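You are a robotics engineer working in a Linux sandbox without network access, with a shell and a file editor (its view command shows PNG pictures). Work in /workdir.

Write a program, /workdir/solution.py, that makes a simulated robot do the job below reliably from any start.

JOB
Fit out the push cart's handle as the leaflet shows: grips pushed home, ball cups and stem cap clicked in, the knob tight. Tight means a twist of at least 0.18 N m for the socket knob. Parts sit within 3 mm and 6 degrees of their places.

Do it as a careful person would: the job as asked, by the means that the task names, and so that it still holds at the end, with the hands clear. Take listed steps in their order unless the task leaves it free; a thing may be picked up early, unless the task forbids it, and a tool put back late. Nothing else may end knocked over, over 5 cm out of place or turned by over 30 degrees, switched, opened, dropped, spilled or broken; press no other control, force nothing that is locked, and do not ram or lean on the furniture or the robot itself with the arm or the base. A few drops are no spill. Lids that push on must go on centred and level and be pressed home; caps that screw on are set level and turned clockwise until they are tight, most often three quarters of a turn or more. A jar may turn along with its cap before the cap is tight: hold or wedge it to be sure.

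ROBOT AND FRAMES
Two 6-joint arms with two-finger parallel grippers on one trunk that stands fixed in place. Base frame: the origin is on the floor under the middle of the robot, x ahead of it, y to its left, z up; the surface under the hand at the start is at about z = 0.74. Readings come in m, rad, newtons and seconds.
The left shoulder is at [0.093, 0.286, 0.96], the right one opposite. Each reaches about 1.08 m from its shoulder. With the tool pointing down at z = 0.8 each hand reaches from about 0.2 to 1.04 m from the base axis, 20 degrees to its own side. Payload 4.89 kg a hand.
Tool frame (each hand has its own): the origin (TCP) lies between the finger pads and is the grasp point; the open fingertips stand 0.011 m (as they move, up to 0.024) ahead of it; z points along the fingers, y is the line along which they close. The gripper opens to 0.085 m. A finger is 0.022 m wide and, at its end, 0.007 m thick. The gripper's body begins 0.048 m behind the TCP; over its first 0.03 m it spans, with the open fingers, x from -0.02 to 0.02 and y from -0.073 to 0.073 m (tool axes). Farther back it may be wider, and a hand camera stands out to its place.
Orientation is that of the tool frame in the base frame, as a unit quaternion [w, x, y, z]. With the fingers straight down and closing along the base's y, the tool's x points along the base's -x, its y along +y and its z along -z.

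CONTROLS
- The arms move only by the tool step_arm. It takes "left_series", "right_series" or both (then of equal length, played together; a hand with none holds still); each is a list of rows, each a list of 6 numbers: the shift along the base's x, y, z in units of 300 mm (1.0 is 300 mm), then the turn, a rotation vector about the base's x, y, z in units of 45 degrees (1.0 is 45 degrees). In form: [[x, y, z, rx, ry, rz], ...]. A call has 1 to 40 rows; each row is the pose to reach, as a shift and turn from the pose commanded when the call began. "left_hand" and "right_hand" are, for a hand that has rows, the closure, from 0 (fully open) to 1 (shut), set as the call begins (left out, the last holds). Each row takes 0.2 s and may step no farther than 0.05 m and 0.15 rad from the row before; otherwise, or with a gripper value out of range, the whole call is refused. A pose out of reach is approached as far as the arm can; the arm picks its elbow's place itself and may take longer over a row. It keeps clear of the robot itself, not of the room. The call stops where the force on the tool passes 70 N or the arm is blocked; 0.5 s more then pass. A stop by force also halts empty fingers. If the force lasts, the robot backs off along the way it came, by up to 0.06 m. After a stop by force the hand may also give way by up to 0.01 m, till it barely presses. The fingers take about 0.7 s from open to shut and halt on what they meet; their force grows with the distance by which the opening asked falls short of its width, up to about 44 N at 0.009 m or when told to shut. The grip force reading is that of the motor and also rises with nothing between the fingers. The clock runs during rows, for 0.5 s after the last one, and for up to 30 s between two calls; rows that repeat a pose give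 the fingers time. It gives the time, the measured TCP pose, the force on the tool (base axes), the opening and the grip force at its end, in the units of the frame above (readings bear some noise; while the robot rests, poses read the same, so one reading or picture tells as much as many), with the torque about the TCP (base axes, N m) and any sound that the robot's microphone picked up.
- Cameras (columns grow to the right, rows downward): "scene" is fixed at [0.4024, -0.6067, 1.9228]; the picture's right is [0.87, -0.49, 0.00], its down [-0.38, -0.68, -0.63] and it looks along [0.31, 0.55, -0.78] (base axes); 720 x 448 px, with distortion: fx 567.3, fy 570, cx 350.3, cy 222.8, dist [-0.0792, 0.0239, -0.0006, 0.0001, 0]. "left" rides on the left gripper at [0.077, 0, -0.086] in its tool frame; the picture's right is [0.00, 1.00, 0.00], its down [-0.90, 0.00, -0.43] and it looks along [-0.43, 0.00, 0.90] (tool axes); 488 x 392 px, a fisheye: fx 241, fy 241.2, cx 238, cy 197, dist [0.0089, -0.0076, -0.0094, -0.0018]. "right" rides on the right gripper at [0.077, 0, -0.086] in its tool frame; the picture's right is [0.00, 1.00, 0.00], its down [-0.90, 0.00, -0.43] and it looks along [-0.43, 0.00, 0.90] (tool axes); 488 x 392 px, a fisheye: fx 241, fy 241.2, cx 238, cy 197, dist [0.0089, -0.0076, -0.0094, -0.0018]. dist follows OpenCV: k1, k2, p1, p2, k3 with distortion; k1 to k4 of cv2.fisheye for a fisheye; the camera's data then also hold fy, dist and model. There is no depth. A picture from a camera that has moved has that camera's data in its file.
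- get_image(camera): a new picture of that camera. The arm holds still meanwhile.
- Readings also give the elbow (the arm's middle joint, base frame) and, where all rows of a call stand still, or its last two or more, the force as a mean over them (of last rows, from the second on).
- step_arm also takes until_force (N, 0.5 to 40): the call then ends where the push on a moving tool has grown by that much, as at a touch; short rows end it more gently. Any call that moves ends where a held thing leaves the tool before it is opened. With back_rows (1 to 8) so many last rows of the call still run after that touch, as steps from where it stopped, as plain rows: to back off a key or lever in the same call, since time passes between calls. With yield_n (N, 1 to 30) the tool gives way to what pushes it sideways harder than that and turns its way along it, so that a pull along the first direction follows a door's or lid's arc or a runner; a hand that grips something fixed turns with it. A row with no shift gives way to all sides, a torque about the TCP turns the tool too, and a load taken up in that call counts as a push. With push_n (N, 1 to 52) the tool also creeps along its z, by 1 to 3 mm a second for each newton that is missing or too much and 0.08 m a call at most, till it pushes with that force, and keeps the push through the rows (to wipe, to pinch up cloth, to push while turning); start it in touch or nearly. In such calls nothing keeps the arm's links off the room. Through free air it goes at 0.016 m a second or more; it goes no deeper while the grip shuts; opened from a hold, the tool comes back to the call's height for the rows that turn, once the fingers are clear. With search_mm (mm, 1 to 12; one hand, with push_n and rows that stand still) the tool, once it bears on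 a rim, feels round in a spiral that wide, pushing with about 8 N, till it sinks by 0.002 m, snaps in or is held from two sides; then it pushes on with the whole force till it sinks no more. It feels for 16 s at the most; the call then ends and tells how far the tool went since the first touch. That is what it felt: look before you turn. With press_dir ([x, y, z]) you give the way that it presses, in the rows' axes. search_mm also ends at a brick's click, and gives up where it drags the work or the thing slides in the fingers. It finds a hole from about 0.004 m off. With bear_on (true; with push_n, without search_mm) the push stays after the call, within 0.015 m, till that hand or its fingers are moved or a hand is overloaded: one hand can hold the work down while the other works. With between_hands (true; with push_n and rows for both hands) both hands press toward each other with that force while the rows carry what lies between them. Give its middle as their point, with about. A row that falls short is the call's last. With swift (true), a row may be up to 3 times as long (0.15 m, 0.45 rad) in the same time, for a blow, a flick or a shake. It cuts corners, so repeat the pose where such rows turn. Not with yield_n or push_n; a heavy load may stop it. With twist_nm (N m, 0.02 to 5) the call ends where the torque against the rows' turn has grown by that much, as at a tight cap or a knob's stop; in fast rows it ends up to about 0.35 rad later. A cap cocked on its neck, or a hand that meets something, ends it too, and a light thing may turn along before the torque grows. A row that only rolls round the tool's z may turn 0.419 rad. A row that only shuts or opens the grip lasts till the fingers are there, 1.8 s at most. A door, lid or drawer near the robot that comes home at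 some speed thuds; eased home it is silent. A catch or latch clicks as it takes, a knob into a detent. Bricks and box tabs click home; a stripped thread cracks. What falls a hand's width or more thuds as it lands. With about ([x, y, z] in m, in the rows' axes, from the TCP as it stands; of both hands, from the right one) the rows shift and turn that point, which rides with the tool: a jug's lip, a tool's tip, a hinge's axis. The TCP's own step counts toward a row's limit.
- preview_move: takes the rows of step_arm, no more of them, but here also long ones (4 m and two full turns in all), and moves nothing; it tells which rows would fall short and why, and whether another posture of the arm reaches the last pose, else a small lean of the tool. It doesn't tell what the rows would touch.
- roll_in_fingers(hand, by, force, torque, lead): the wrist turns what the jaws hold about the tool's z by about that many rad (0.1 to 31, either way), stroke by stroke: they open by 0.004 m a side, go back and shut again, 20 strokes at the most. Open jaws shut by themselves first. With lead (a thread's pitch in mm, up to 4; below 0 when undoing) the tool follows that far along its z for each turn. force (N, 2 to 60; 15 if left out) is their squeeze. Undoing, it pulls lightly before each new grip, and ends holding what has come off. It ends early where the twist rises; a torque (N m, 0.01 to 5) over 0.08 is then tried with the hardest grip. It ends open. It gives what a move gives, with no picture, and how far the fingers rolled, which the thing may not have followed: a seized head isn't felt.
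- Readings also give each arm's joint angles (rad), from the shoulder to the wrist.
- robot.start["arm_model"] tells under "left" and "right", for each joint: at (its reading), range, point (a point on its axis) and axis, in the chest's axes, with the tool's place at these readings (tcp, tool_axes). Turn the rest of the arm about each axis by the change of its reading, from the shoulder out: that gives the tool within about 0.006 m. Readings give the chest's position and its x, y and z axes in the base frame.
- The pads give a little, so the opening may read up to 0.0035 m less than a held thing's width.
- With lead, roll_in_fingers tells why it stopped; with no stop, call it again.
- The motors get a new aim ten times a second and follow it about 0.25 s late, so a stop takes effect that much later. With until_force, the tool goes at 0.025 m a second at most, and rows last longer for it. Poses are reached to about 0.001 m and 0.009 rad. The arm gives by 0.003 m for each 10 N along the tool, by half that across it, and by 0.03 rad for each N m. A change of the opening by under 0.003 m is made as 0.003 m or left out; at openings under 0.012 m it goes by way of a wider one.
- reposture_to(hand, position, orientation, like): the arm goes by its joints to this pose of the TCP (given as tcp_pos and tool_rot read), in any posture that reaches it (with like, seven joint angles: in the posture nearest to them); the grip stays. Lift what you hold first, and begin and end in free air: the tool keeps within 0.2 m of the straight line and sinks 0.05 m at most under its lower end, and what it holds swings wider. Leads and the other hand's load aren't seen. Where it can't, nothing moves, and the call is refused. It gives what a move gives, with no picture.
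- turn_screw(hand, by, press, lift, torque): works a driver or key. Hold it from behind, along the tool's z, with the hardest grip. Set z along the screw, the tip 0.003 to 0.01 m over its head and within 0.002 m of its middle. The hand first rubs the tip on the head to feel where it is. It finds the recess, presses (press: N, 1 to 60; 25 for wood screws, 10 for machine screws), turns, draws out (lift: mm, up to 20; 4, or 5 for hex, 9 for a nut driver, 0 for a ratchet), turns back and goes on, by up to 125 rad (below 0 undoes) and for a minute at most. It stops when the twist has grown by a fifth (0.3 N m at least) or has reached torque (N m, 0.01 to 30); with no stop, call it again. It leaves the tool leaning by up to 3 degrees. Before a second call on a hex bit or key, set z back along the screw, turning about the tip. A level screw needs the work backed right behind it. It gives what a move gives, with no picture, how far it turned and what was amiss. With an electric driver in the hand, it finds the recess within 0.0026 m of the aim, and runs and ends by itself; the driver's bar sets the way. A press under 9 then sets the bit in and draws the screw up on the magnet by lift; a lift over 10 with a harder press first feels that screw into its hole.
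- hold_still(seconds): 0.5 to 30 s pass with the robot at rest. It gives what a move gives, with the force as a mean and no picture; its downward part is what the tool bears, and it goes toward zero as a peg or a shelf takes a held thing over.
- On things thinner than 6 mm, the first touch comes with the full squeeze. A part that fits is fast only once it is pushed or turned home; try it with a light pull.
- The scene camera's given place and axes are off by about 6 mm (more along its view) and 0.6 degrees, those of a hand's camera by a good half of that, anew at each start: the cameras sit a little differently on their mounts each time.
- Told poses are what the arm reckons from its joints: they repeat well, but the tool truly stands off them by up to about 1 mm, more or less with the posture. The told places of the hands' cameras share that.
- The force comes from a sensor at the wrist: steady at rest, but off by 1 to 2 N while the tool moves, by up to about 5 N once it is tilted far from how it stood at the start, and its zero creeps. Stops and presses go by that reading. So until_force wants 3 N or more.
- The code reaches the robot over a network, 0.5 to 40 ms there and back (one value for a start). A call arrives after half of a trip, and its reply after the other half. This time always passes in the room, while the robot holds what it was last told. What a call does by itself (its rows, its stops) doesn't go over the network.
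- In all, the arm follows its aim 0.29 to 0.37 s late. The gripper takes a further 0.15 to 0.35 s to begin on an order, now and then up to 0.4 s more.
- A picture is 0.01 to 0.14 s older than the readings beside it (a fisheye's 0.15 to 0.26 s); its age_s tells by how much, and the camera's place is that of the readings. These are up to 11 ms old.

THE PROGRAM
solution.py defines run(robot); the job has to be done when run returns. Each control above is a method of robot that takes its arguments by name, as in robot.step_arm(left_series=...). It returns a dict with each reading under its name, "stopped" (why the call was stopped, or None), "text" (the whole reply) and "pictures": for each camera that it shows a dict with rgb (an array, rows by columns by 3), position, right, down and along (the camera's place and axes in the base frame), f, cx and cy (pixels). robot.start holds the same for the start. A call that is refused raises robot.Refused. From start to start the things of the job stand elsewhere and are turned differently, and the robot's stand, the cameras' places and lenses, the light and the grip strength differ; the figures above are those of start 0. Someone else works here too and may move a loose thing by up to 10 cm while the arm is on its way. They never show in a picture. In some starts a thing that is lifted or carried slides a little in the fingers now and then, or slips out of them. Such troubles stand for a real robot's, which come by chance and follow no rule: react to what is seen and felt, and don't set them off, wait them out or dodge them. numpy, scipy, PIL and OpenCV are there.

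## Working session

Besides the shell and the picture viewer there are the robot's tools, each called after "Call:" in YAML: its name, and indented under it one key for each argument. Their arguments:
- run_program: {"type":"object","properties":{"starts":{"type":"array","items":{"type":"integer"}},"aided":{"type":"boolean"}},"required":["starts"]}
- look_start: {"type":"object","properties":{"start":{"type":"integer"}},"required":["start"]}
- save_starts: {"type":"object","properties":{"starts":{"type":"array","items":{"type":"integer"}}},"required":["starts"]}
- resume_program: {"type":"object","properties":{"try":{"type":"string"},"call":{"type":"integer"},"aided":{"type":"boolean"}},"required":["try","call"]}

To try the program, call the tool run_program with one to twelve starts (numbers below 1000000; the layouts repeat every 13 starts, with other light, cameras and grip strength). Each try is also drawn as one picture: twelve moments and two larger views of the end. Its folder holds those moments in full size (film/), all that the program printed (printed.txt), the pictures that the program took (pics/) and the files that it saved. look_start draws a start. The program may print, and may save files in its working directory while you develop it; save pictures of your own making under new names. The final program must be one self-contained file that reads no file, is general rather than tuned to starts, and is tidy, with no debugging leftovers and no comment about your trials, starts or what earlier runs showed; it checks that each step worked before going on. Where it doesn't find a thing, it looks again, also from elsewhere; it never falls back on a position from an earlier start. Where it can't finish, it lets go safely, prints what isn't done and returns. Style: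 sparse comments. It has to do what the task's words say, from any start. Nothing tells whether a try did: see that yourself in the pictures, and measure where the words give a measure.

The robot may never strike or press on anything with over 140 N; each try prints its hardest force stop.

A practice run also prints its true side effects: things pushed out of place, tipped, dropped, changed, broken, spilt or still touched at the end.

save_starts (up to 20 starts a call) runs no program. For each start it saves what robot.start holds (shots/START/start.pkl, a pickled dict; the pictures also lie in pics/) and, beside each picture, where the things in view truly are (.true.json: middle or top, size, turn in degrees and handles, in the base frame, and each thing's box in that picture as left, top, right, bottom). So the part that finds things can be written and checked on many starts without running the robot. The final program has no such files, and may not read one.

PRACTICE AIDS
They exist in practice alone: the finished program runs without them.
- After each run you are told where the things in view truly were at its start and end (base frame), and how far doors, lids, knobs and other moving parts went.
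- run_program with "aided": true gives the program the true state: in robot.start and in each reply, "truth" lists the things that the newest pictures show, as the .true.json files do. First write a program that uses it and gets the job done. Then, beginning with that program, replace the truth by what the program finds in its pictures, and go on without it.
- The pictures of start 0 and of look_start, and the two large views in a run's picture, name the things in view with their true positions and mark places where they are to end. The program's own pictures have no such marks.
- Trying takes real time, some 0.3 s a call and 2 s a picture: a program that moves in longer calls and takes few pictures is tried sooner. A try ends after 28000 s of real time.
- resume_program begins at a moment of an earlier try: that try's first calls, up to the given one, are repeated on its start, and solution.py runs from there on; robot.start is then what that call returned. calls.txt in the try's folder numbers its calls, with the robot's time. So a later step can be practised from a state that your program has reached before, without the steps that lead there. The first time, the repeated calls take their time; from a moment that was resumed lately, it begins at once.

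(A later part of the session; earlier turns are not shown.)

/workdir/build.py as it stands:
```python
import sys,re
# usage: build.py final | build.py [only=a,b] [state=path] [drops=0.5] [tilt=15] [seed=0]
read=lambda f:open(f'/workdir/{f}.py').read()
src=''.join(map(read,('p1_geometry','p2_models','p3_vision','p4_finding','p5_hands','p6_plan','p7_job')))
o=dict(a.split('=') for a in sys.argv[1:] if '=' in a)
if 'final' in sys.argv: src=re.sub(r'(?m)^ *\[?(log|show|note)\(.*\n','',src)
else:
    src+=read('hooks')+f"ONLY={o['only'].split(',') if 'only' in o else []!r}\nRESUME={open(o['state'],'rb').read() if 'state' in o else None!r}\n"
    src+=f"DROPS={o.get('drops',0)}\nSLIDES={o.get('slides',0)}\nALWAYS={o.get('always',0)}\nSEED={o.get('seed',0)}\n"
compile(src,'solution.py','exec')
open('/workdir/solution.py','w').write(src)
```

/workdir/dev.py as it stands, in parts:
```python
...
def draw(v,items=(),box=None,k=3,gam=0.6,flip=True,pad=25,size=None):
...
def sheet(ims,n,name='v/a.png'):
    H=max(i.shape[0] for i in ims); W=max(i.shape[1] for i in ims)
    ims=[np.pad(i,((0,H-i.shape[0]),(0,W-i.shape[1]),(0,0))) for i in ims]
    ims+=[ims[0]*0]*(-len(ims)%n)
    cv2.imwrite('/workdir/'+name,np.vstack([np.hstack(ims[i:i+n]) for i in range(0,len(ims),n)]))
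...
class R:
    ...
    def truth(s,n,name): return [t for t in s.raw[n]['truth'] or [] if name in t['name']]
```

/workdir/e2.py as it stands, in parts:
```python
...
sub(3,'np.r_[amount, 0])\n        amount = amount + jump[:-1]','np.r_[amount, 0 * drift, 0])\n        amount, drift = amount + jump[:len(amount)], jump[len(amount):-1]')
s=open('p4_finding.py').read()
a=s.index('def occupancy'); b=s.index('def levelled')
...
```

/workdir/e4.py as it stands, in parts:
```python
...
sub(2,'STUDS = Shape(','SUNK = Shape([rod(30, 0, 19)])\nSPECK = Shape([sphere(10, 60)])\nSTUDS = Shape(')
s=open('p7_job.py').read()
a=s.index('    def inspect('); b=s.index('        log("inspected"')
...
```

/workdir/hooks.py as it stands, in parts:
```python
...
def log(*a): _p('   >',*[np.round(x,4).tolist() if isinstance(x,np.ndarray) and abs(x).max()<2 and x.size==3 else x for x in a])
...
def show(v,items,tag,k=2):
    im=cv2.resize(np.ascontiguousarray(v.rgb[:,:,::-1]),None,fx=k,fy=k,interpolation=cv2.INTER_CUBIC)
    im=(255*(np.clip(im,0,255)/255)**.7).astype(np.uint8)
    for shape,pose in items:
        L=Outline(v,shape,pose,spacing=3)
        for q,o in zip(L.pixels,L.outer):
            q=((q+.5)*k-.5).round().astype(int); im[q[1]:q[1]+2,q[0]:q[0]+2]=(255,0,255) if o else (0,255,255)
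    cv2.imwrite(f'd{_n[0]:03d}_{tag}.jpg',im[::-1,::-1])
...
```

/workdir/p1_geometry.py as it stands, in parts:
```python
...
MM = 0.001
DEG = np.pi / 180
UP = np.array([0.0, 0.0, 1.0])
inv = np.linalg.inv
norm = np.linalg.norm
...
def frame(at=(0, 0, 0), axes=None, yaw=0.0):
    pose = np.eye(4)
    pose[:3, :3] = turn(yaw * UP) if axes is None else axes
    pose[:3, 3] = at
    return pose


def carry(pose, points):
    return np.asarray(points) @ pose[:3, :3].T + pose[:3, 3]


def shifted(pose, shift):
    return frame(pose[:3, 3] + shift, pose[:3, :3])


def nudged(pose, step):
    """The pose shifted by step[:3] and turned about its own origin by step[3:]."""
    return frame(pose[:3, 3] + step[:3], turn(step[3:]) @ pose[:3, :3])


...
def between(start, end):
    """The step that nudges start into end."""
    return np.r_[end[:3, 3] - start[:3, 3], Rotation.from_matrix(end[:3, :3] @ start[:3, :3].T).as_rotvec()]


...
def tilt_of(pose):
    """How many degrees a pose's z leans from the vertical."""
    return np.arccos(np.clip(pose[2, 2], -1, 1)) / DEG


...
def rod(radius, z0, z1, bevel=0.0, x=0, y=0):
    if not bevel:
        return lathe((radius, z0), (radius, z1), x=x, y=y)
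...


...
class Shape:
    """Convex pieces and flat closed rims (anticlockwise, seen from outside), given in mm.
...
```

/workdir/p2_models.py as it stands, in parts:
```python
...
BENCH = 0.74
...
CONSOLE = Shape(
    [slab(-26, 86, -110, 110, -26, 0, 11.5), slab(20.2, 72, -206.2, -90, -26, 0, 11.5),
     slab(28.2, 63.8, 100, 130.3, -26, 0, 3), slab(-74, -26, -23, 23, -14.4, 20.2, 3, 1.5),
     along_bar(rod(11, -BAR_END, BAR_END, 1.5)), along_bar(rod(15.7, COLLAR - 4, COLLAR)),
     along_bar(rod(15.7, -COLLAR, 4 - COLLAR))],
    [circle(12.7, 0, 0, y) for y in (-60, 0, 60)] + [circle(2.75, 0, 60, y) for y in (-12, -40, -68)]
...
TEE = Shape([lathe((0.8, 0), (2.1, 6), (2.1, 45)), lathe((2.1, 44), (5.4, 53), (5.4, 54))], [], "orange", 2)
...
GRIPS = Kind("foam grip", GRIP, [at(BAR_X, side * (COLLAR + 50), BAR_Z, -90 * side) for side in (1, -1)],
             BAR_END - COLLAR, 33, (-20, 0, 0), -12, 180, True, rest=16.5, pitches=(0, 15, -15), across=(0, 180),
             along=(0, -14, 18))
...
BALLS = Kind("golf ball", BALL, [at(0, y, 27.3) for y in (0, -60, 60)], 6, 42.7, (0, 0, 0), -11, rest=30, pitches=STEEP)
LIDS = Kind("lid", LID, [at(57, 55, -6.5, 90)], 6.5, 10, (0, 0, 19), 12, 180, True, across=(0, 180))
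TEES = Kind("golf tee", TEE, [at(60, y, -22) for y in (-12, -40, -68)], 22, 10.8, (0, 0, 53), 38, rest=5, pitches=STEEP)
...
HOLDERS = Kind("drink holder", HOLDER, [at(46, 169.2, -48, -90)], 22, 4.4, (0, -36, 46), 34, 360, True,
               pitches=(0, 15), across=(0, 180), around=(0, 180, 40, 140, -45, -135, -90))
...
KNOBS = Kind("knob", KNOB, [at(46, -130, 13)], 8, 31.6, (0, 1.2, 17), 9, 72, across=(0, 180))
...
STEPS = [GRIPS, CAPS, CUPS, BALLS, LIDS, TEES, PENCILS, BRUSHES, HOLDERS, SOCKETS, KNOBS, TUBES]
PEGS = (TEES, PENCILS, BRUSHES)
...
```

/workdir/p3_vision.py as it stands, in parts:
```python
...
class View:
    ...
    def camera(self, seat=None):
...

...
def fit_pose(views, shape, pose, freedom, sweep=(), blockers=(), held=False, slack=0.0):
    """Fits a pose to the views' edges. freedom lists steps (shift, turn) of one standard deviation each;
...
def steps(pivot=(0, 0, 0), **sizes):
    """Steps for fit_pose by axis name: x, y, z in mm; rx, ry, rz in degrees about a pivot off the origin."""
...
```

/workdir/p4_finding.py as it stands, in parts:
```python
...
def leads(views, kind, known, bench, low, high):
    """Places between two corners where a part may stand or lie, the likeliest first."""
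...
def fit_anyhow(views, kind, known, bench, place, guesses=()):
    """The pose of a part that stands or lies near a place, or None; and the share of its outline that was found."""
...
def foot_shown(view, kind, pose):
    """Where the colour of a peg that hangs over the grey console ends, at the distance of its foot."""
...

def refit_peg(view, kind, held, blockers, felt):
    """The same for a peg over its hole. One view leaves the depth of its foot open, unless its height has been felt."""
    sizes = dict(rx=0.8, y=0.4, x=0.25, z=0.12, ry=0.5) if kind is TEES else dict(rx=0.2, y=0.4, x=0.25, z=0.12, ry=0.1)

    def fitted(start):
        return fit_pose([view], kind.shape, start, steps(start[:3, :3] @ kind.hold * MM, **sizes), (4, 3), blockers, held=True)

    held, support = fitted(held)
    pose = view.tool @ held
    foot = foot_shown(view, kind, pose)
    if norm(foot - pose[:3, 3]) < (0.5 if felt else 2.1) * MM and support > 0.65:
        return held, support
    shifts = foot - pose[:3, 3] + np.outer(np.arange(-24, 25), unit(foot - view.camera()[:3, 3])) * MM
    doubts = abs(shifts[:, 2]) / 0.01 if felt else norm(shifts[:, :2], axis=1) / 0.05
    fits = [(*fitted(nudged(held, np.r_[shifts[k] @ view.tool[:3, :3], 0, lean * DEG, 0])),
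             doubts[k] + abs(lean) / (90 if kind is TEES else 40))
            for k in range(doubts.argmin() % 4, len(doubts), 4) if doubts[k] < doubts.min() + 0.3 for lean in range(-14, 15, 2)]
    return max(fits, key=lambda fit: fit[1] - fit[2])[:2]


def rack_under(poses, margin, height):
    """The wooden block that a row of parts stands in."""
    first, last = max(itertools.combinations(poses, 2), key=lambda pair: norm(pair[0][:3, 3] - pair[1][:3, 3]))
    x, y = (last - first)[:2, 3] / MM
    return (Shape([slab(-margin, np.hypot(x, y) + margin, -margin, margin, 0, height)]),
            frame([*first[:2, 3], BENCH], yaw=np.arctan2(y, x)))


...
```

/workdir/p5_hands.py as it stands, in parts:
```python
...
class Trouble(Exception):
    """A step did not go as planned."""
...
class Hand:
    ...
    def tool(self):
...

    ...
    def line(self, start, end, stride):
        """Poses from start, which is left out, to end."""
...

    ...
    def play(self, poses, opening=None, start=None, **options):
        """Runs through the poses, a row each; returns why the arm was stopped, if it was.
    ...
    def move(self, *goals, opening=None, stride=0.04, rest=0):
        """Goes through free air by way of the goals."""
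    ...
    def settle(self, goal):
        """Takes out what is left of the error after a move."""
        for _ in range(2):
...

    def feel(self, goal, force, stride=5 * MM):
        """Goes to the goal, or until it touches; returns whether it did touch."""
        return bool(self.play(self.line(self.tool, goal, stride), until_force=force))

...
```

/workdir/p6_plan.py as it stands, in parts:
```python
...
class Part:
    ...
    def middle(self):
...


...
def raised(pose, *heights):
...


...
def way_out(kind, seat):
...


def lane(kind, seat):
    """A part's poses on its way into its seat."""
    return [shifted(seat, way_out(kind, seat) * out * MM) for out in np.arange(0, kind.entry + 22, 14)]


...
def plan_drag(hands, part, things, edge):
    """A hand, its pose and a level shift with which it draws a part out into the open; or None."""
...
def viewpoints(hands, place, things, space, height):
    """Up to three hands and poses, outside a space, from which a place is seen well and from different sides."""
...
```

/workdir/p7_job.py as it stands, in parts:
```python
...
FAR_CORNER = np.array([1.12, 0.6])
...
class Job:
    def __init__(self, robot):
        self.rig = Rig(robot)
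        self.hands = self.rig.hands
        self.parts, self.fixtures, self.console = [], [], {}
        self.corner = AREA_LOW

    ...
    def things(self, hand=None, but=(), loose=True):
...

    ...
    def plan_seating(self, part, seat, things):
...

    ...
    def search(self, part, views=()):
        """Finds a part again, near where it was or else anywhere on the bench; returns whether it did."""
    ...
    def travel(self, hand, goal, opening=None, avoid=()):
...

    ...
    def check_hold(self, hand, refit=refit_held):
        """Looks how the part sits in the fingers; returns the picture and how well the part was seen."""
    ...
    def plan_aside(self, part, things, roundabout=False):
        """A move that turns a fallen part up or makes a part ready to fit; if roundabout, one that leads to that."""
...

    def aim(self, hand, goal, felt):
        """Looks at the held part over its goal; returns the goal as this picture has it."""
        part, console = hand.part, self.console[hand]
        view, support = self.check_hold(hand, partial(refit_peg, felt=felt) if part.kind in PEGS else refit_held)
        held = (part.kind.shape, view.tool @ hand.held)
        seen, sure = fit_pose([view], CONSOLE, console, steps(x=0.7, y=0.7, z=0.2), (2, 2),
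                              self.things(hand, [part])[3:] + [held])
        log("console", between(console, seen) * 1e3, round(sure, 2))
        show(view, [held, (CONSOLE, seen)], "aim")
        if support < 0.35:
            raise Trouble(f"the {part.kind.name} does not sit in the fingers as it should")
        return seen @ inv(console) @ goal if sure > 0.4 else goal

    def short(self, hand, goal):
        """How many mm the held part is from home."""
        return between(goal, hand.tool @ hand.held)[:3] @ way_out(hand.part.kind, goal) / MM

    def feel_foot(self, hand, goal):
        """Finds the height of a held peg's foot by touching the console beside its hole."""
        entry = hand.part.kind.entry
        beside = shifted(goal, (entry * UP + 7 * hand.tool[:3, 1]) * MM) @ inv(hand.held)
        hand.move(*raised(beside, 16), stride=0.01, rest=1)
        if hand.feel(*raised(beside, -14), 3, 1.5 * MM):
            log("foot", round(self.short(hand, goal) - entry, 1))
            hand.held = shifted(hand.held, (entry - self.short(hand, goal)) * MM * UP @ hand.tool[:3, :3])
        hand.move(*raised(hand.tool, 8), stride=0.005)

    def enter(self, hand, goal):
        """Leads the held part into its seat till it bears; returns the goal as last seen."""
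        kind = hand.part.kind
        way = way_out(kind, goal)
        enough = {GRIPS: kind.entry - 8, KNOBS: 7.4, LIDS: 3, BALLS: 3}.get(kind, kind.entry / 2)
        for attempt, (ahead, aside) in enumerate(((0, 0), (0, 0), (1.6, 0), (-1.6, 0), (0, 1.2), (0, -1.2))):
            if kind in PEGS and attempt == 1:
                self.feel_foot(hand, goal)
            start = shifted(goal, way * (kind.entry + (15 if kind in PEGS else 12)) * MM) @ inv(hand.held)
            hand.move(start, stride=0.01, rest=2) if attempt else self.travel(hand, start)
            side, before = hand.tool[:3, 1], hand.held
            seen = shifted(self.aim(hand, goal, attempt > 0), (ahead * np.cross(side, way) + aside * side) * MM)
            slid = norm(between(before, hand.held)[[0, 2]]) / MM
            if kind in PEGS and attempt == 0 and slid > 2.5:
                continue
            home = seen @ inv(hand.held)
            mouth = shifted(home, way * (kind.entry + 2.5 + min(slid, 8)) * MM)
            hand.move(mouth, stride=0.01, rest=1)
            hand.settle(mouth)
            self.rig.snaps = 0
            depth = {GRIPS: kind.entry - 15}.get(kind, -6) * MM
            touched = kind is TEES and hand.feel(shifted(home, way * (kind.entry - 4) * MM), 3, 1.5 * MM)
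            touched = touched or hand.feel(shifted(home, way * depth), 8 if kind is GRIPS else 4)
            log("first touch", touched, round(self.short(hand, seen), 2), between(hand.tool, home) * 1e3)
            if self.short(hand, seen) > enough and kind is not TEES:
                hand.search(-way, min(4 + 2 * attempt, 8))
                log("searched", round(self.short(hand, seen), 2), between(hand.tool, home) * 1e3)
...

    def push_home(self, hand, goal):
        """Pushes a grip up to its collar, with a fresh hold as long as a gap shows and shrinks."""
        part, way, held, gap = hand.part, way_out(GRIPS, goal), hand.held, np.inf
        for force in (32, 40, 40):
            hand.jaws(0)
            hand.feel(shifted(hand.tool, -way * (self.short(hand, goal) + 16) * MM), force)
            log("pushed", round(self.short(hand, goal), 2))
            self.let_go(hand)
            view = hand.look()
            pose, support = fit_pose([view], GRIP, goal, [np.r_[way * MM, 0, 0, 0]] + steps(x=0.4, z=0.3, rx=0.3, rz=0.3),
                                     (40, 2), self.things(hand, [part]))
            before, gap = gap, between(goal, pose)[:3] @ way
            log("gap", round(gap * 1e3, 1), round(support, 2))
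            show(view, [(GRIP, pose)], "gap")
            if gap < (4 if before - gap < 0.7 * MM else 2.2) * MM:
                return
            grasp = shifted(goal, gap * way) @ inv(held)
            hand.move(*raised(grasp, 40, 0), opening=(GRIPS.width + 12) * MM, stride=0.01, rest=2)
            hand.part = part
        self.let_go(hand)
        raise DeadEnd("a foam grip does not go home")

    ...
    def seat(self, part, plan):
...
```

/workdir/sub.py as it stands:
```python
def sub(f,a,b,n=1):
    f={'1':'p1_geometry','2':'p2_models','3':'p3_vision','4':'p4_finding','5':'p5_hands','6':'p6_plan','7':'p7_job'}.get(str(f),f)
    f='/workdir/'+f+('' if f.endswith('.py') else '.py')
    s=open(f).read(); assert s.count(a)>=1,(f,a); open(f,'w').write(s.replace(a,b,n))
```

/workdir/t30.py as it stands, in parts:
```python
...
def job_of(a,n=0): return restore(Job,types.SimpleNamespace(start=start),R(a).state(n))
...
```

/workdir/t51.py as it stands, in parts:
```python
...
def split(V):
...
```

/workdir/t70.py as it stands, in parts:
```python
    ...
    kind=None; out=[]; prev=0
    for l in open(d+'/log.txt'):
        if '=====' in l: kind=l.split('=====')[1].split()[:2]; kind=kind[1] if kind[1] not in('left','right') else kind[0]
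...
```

View /workdir/v/a.png

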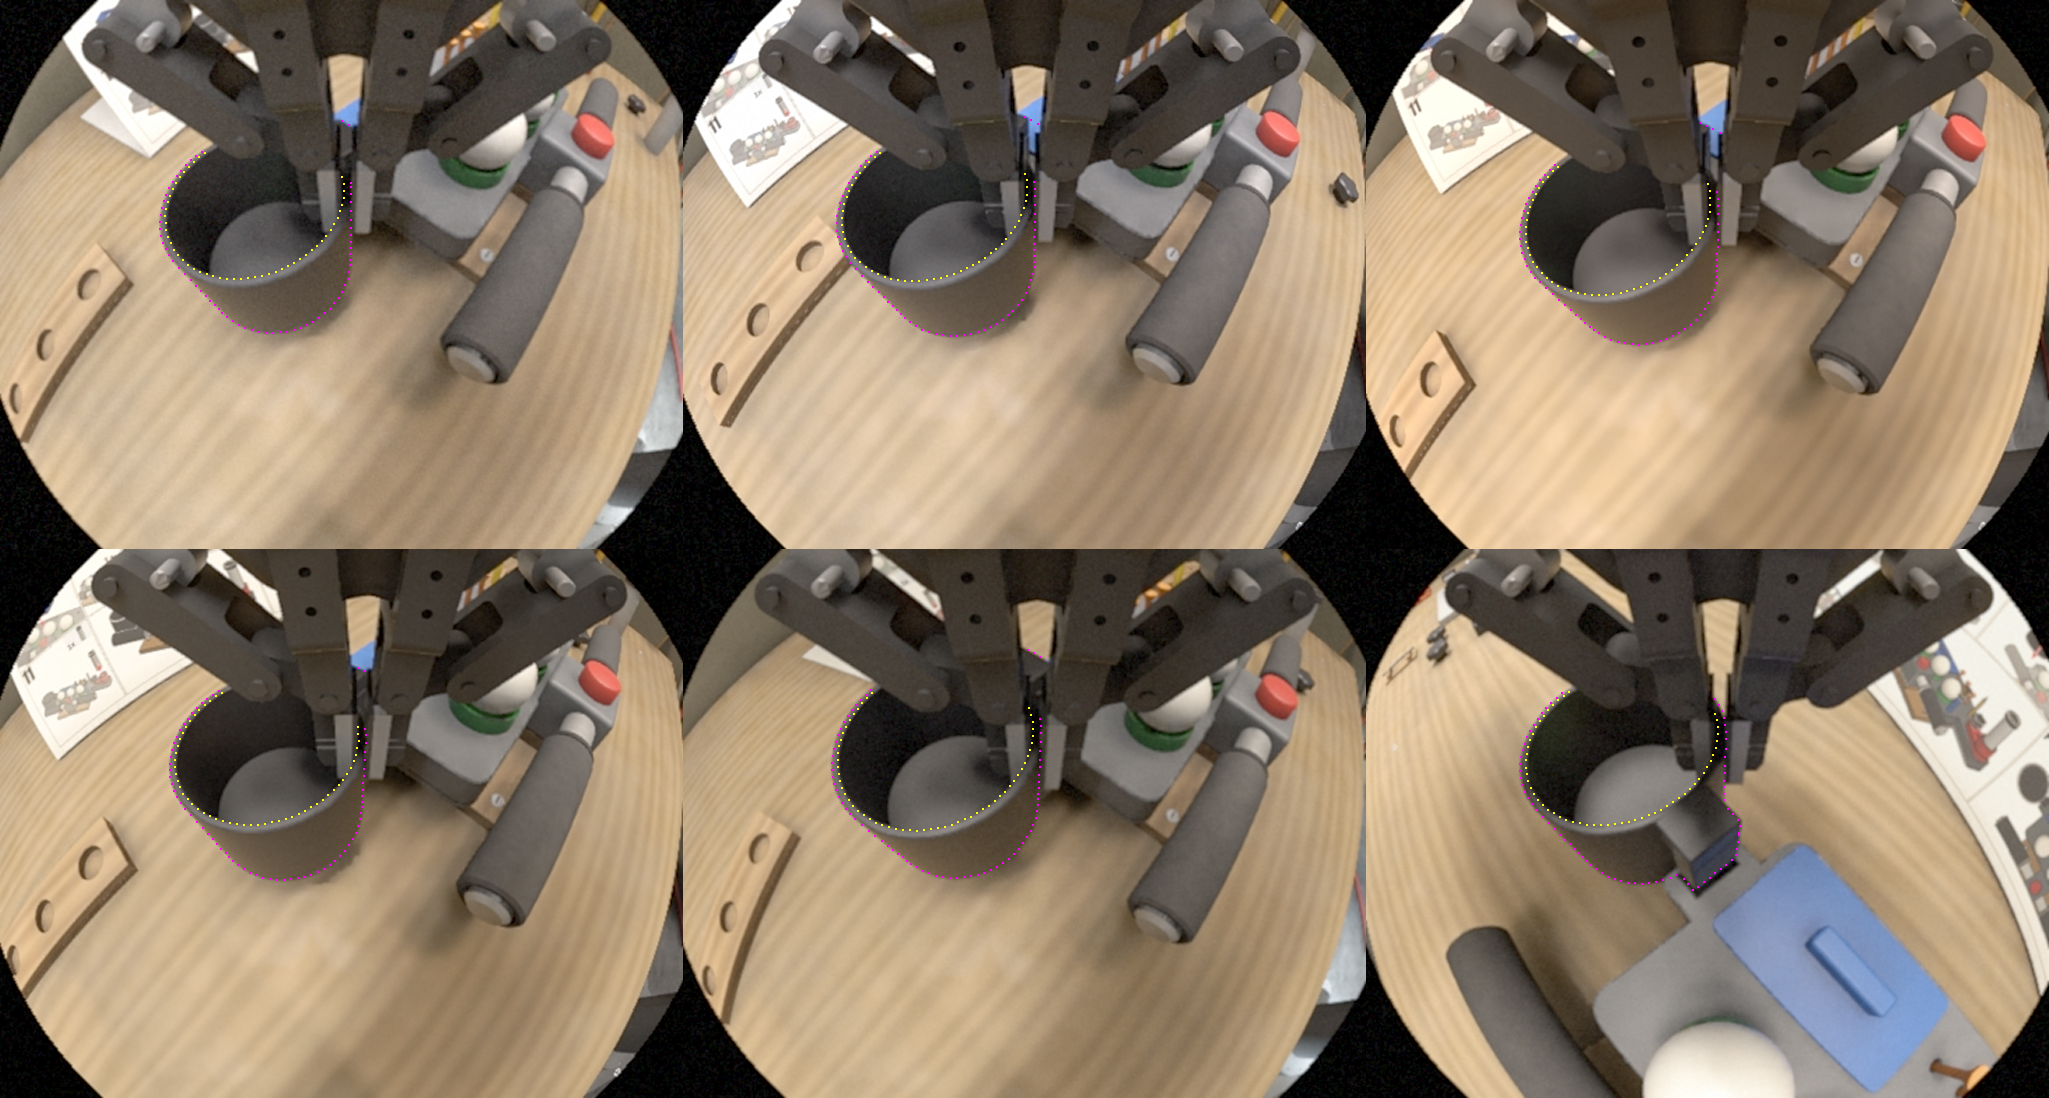

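```bash
cd /workdir && python3 - <<'E'
from sub import sub
import re
s=open('p4_finding.py').read()
a=s.index('def refit_peg'); b=s.index('def rack_under')
s=s[:a]+'''def refit_peg(view, kind, held, blockers, felt=False):
    """The same for a peg over its hole. One view leaves the depth of its foot open,
    so a peg that has slid counts as unseen until its height has been felt."""
    sizes = dict(rx=0.8, y=0.4, x=0.25, z=0.12, ry=0.5) if kind is TEES else dict(rx=0.2, y=0.4, x=0.25, z=0.12, ry=0.1)

    def fitted(start):
        return fit_pose([view], kind.shape, start, steps(start[:3, :3] @ kind.hold * MM, **sizes), (4, 3), blockers, held=True)

    held, support = fitted(held)
    pose = view.tool @ held
    foot = foot_shown(view, kind, pose)
    if norm(foot - pose[:3, 3]) < (0.5 if felt else 2.1) * MM and support > 0.65:
        return held, support
    if not felt:
        return held, 0.0
    sight = foot - view.camera()[:3, 3]
    fits = []
    for height, lean in itertools.product((0, -2, 2), range(-14, 15, 2)):
        shift = foot + sight * (pose[2, 3] + height * MM - foot[2]) / sight[2] - pose[:3, 3]
        doubt = abs(height) / 10 + abs(lean) / (90 if kind is TEES else 40)
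        fits.append((*fitted(nudged(held, np.r_[shift @ view.tool[:3, :3], 0, lean * DEG, 0])), doubt))
    return max(fits, key=lambda fit: fit[1] - fit[2])[:2]


'''+s[b:]
open('p4_finding.py','w').write(s)

s=open('p7_job.py').read()
a=s.index('    def aim(self'); b=s.index('    def push_home')
s=s[:a]+'''    def short(self, hand, goal):
        """How many mm the held part is from home."""
        return between(goal, hand.tool @ hand.held)[:3] @ way_out(hand.part.kind, goal) / MM

    def feel_foot(self, hand, goal):
        """Finds the height of a held peg's foot by touching the console beside its hole."""
        kind = hand.part.kind
        beside = shifted(goal, (kind.entry * UP + 7 * hand.tool[:3, 1]) * MM) @ inv(hand.held)
        hand.move(*raised(beside, 15), rest=1)
        if not hand.feel(*raised(beside, -14), 3, 1.5 * MM):
            raise Trouble(f"the {kind.name} does not sit in the fingers as it should")
        log("foot", round(self.short(hand, goal) - kind.entry, 1))
        hand.held = shifted(hand.held, (kind.entry - self.short(hand, goal)) * MM * UP @ hand.tool[:3, :3])
        hand.move(*raised(hand.tool, 8), lined_up(kind, goal) @ inv(hand.held), stride=0.01, rest=2)

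    def aim(self, hand, goal, again):
        """Looks at the held part over its goal; returns the goal as this picture has it."""
        part, console = hand.part, self.console[hand]
        view, support = self.check_hold(hand, refit_peg if part.kind in PEGS else refit_held)
        if part.kind in PEGS and (again or not support):
            self.feel_foot(hand, goal)
            view, support = self.check_hold(hand, partial(refit_peg, felt=True))
        held = (part.kind.shape, view.tool @ hand.held)
        seen, sure = fit_pose([view], CONSOLE, console, steps(x=0.7, y=0.7, z=0.2), (2, 2),
                              self.things(hand, [part])[3:] + [held])
        log("console", between(console, seen) * 1e3, round(sure, 2))
        show(view, [held, (CONSOLE, seen)], "aim")
        if support < 0.35:
            raise Trouble(f"the {part.kind.name} does not sit in the fingers as it should")
        return seen @ inv(console) @ goal if sure > 0.4 else goal

    def enter(self, hand, goal):
        """Leads the held part into its seat till it bears; returns the goal as last seen."""
        kind = hand.part.kind
        way = way_out(kind, goal)
        enough = {GRIPS: kind.entry - 8, KNOBS: 7.4, LIDS: 3, BALLS: 3}.get(kind, kind.entry / 2)
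        for attempt, (ahead, aside) in enumerate(((0, 0), (0, 0), (1.6, 0), (-1.6, 0), (0, 1.2), (0, -1.2))):
            start = lined_up(kind, goal) @ inv(hand.held)
            hand.move(start, stride=0.01, rest=2) if attempt else self.travel(hand, start)
            side = hand.tool[:3, 1]
            seen = shifted(self.aim(hand, goal, attempt > 0), (ahead * np.cross(side, way) + aside * side) * MM)
            home = seen @ inv(hand.held)
            mouth = shifted(home, way * (kind.entry + 2.5) * MM)
            self.rig.snaps = 0
            touched = hand.feel(mouth, 5)
            if not touched:
                hand.settle(mouth)
                depth = {GRIPS: kind.entry - 15}.get(kind, -6) * MM
                touched = kind is TEES and hand.feel(shifted(home, way * (kind.entry - 4) * MM), 3, 1.5 * MM)
                touched = touched or hand.feel(shifted(home, way * depth), 8 if kind is GRIPS else 4)
            log("first touch", touched, round(self.short(hand, seen), 2), between(hand.tool, home) * 1e3)
            if self.short(hand, seen) > enough and kind is not TEES:
                hand.search(-way, min(4 + 2 * attempt, 8))
                log("searched", round(self.short(hand, seen), 2), between(hand.tool, home) * 1e3)
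            if self.short(hand, seen) <= enough:
                return seen
            hand.move(shifted(hand.tool, way * max(kind.entry + 8 - self.short(hand, seen), 8) * MM), stride=0.005)
        hand.part.failures.append(goal @ inv(hand.held))
        raise Trouble(f"the {kind.name} did not go in")

'''+s[b:]
open('p7_job.py','w').write(s)
sub(6,'''def lane(kind, seat):''','''def lined_up(kind, seat):
    """Where a part is held before its seat; the drink holder's wall has to pass the console's edge on the way there."""
    out = kind.entry + (15 if kind in PEGS else 12)
    return shifted(seat, (out * way_out(kind, seat) - 6 * (kind is HOLDERS) * seat[:3, 0]) * MM)


def lane(kind, seat):''')
sub(5,"return bool(self.play(self.line(self.tool, goal, stride), until_force=force))","return bool(self.play(self.line(self.tool, goal, stride) + [goal], until_force=force))")
E
cat > t73.py <<'E'
exec(open('dev.py').read())
import glob
for a in sorted(glob.glob('runs/022*')):
    r=R(a[5:].replace('start','')); st=r.states[0]
    for pcs,p in st['fixtures']:
        q=pcs[0]
        if q[:,2].max()>200:
            f=q[q[:,2]<1]; f=f[:len(f)//2]; print(a[-2:],f.min(0).round(),f.max(0).round(),[ (y,round(f[abs(f[:,1]-y)<200][:,0].min())) for y in (50,) if (abs(f[:,1]-y)<200).any()])
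r=R('022_48'); st=r.states[0]; ims=[]
for n in (293,310):
    v=r.view(n); ims.append(draw(v,[(Shape(a),p) for a,p in st['fixtures']],k=2))
sheet(ims,2)
E
python3 t73.py
```

```text
47 [1116.  -72.    0.] [1196.  208.    0.] [(50, 1116)]
47 [1056.  712.    0.] [1196.  748.    0.] []
47 [984. -28.   0.] [1196.  376.    0.] [(50, 984)]
48 [1132. -172.    0.] [1196.  144.    0.] [(50, 1132)]
48 [1076.  716.    0.] [1196.  748.    0.] []
48 [1016. -196.    0.] [1196.  276.    0.] [(50, 1016)]
49 [1108. -264.    0.] [1196.   68.    0.] [(50, 1108)]
49 [1068.  712.    0.] [1196.  748.    0.] []
49 [1004. -264.    0.] [1196.  180.    0.] [(50, 1004)]
50 [1060.  716.    0.] [1196.  748.    0.] []
50 [1040. -160.    0.] [1196.  288.    0.] [(50, 1040)]
51 [1156.  -28.    0.] [1196.  168.    0.] [(50, 1156)]
51 [1060.  712.    0.] [1196.  748.    0.] []
51 [1008.  -72.    0.] [1196.  352.    0.] [(50, 1008)]
52 [1060.  712.    0.] [1196.  748.    0.] []
52 [1048.  -76.    0.] [1196.  344.    0.] [(50, 1048)]
53 [1124.   -4.    0.] [1196.  204.    0.] [(50, 1124)]
53 [1060.  716.    0.] [1196.  748.    0.] []
53 [ 984. -100.    0.] [1196.  324.    0.] [(50, 984)]
54 [1120.  -96.    0.] [1196.   52.    0.] [(50, 1120)]
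54 [1068.  712.    0.] [1196.  748.    0.] []
54 [ 980. -268.    0.] [1196.  184.    0.] [(50, 980)]
55 [1056.  716.    0.] [1196.  748.    0.] []
55 [ 988. -300.    0.] [1196.  184.    0.] [(50, 988)]
56 [1060.  716.    0.] [1196.  748.    0.] []
56 [1000. -188.    0.] [1196.  280.    0.] [(50, 1000)]
57 [1060.  712.    0.] [1196.  748.    0.] []
57 [1008.    8.    0.] [1196.  440.    0.] [(50, 1008)]
58 [1056.  716.    0.] [1196.  748.    0.] []
58 [1012. -212.    0.] [1196.  256.    0.] [(50, 1012)]
```

View /workdir/v/a.png

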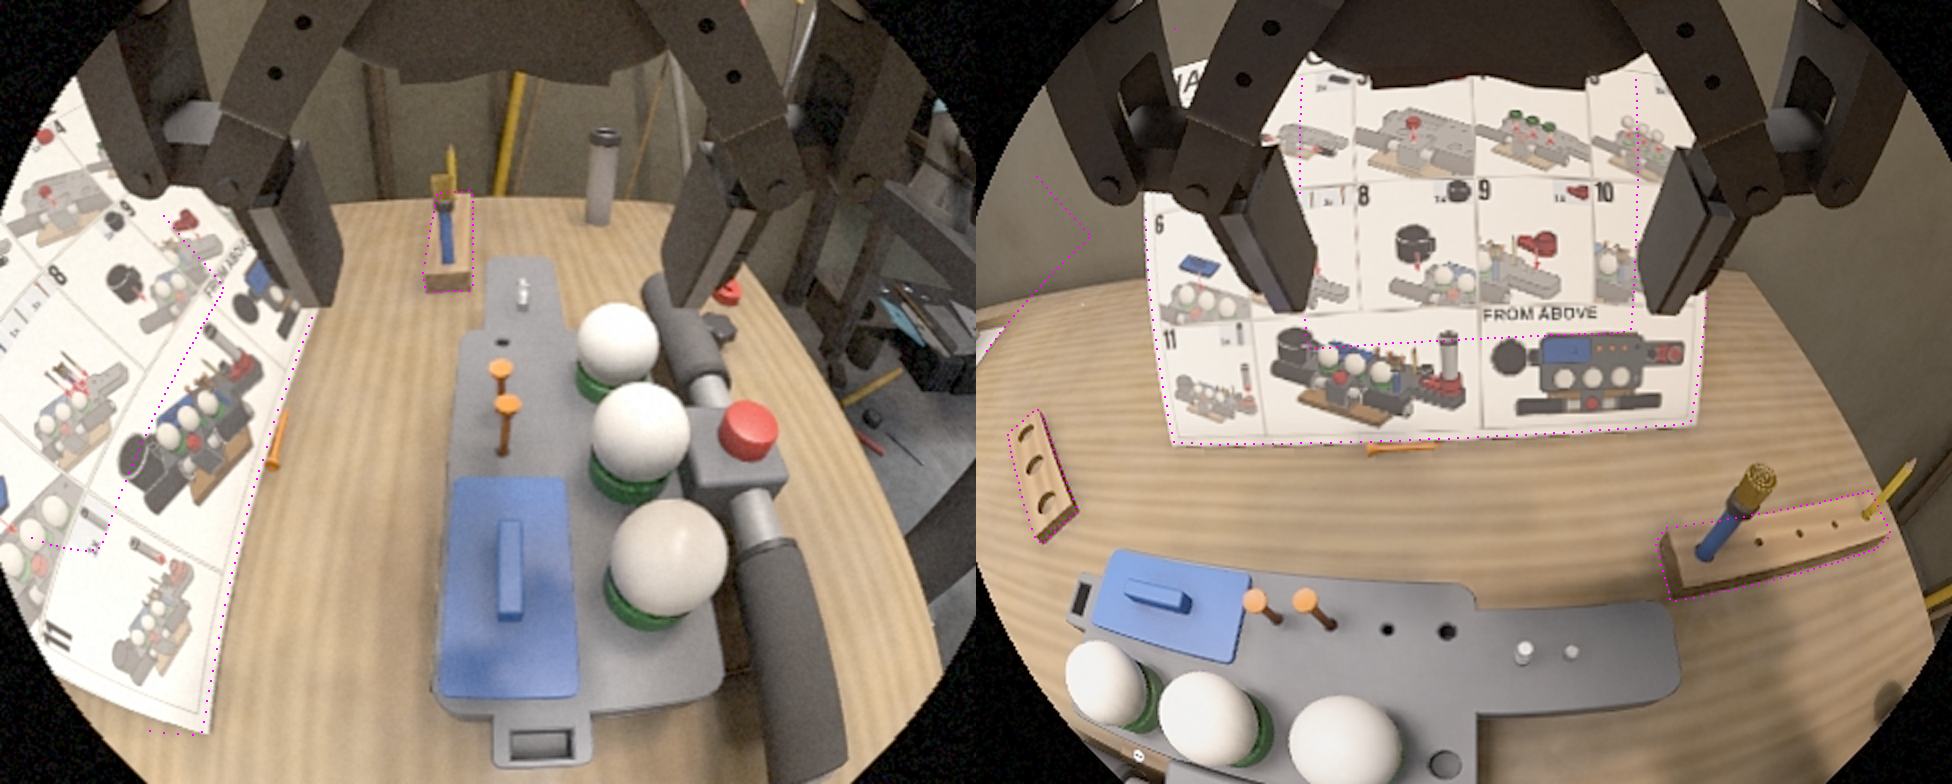

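```bash
cd /workdir && cat > t74.py <<'E'
__name__='x'
exec(open('t30.py').read())
r=R('022_48'); job=job_of('022_48',400)
views=[r.view(n) for n in (293,295,297,305,310,314)]
print([(p.kind.name,p.seated) for p in job.parts if p.kind is TEES])
print('old',leads(views,TEES,job.things(),job.bench,job.corner,FAR_CORNER))
fx=[f for f in job.fixtures if f[0].colour!='mixed']
for s,p in job.fixtures:
    if s.colour=='mixed':
        q=s.points/MM; foot=q[:len(q)//3]
        fx+=[(Shape([np.vstack([foot+[low/2,0,low],foot+[high/2,0,high],foot+[300,0,0]])],[],c),p) for low,high,c in ((0,14,'white'),(14,300,'mixed'))]
job.fixtures=fx
L=leads(views,TEES,job.things(),job.bench,job.corner,FAR_CORNER); print('new',L)
def log(*a): pass
pose,s=fit_anyhow(views[:1]+views[3:5],TEES,job.things(),job.bench,L[0]); print(s,None if pose is None else (carry(pose,TEE.middle),tilt_of(pose)))
part=Part(TEES,pose,strayed=True); job.parts.append(part); th=job.things(but=[part])
t=time.time(); print('views',len(viewpoints(job.hands,part.middle,th,(Shape([rod(45,0,54)]),frame([*part.middle[:2],BENCH])),.065)))
print('seat',job.plan_seating(part,TEES.seats[2],th) is not None,'aside',job.plan_aside(part,th) is not None,job.plan_aside(part,th,True) is not None,time.time()-t)
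d=plan_drag(job.hands,part,th,job.corner[0]); print('drag',d and (d[0].side,d[1][:3,3],tilt_of(d[1]),d[2]),time.time()-t)
E
timeout 500 python3 t74.py
```

```text
[('golf tee', True), ('golf tee', True)]
old []
new [array([1.011, 0.052, 0.746])]
0.8426966292134831 (array([1.0165, 0.0306, 0.7472]), np.float64(93.74258000084723))
views 3
seat False aside False False 0.846698522567749
drag None 2.0648088455200195
```

```bash
cd /workdir && python3 - <<'E'
from sub import sub
sub(4,'''    return [(Shape([np.vstack([foot, foot + [150, 0, 300], foot + [300, 0, 0]])], [], "mixed"), frame(BENCH * UP))
            for foot in feet]''','''    return [(Shape([np.vstack([foot + [z / 2, 0, z] for z in heights] + [foot + [300, 0, 0]])], [], colour), frame(BENCH * UP))
            for foot in feet for heights, colour in (((0, 14), "white"), ((14, 300), "mixed"))]''')
sub(4,'"""What to keep out of: the space behind the foot of the leaflet, which leans back."""','"""What to keep out of: the leaflet, which leans back and has a blank margin at its foot."""')
E
cat > t75.py <<'E'
# felt refit offline on the looks after feel_foot
exec(open('dev.py').read())
K={k.name:k for k in STEPS}
for d in sorted(glob.glob('runs/022*')):
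    a=d[5:].replace('start',''); r=R(a); L=open(d+'/log.txt').read().split('\n')
    felt=set()
    for i,l in enumerate(L):
        if '> foot' in l: felt.add(int(next(x for x in L[i:] if ' look ' in x).split()[0]))
    for n in r.notes:
        if n['what']=='aim' and n['n'] in felt and K[n['kind']] in PEGS:
            v=r.view(n['n']); k=K[n['kind']]; th=r.things(n['n'],n['side'],lambda q,p:q==k.name and norm(p[:3,3]-n['pose'][:3,3])<.01)
            p,s=refit_peg(v,k,n['held'],th,True); m=carry(v.tool@p,k.shape.middle)
            t=min(r.truth(n['n'],k.name.split()[-1]) or [None],key=lambda t:0 if t is None else norm(t['centre']-m))
            if t: print(a,n['n'],k.name,round(s,2),((t['centre']-m)@v.tool[:3,:3]*1e3).round(),t['tilt'],round(tilt_of(v.tool@p)))
E
timeout 400 python3 t75.py; python3 build.py slides=0.6 seed=1
```

```text
022_47 230 golf tee 0.92 [ 1. -0. -2.] 6 6
022_47 251 golf tee 0.94 [ 1. -1. -2.] 1 4
022_47 301 brush 0.77 [-2. -1. -2.] 0 2
022_48 240 golf tee 0.94 [ 1. -1. -2.] 2 0
022_49 243 golf tee 0.93 [ 2. -1. -2.] 5 4
022_49 280 golf tee 0.88 [ 3. -1. -3.] 7 6
022_49 305 pencil 0.94 [ 0. -1. -2.] 0 1
022_50 214 golf tee 0.9 [-0.  0. -2.] 0 2
022_50 387 brush 0.84 [ 1.  0. -3.] 2 2
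022_51 293 brush 0.84 [ 4.  0. -2.] 2 1
022_52 230 golf tee 0.9 [ 2.  0. -2.] 3 2
022_52 278 brush 0.72 [-0.  0.  0.] 0 0
022_53 218 golf tee 0.92 [ 1. -2. -3.] 1 0
022_53 239 golf tee 0.89 [ 2. -1. -3.] 1 2
022_53 258 golf tee 0.93 [ 2. -1. -2.] 0 0
022_53 296 brush 0.71 [ 2. -0. -3.] 0 0
022_54 243 golf tee 0.76 [ 0.  1. -2.] 2 5
022_54 264 golf tee 0.85 [ 1.  0. -2.] 2 0
022_55 221 golf tee 0.96 [ 1.  0. -0.] 9 8
022_55 240 golf tee 0.92 [ 2.  1. -1.] 3 2
022_55 261 golf tee 0.95 [ 1.  0. -0.] 3 2
022_55 282 pencil 0.82 [-5.  0.  1.] 6 0
022_55 304 brush 0.71 [ 4.  0. -1.] 4 0
022_56 282 brush 0.67 [-1. -0. -1.] 2 0
022_57 201 golf tee 0.94 [ 1.  0. -1.] 1 0
022_57 253 pencil 0.87 [-2.  0. -1.] 2 2
022_58 327 golf tee 0.66 [-1.  0.  0.] 1 4
022_58 355 pencil 0.94 [-2. -1. -0.] 4 4
022_58 373 brush 0.78 [-2. -1. -1.] 4 0
```

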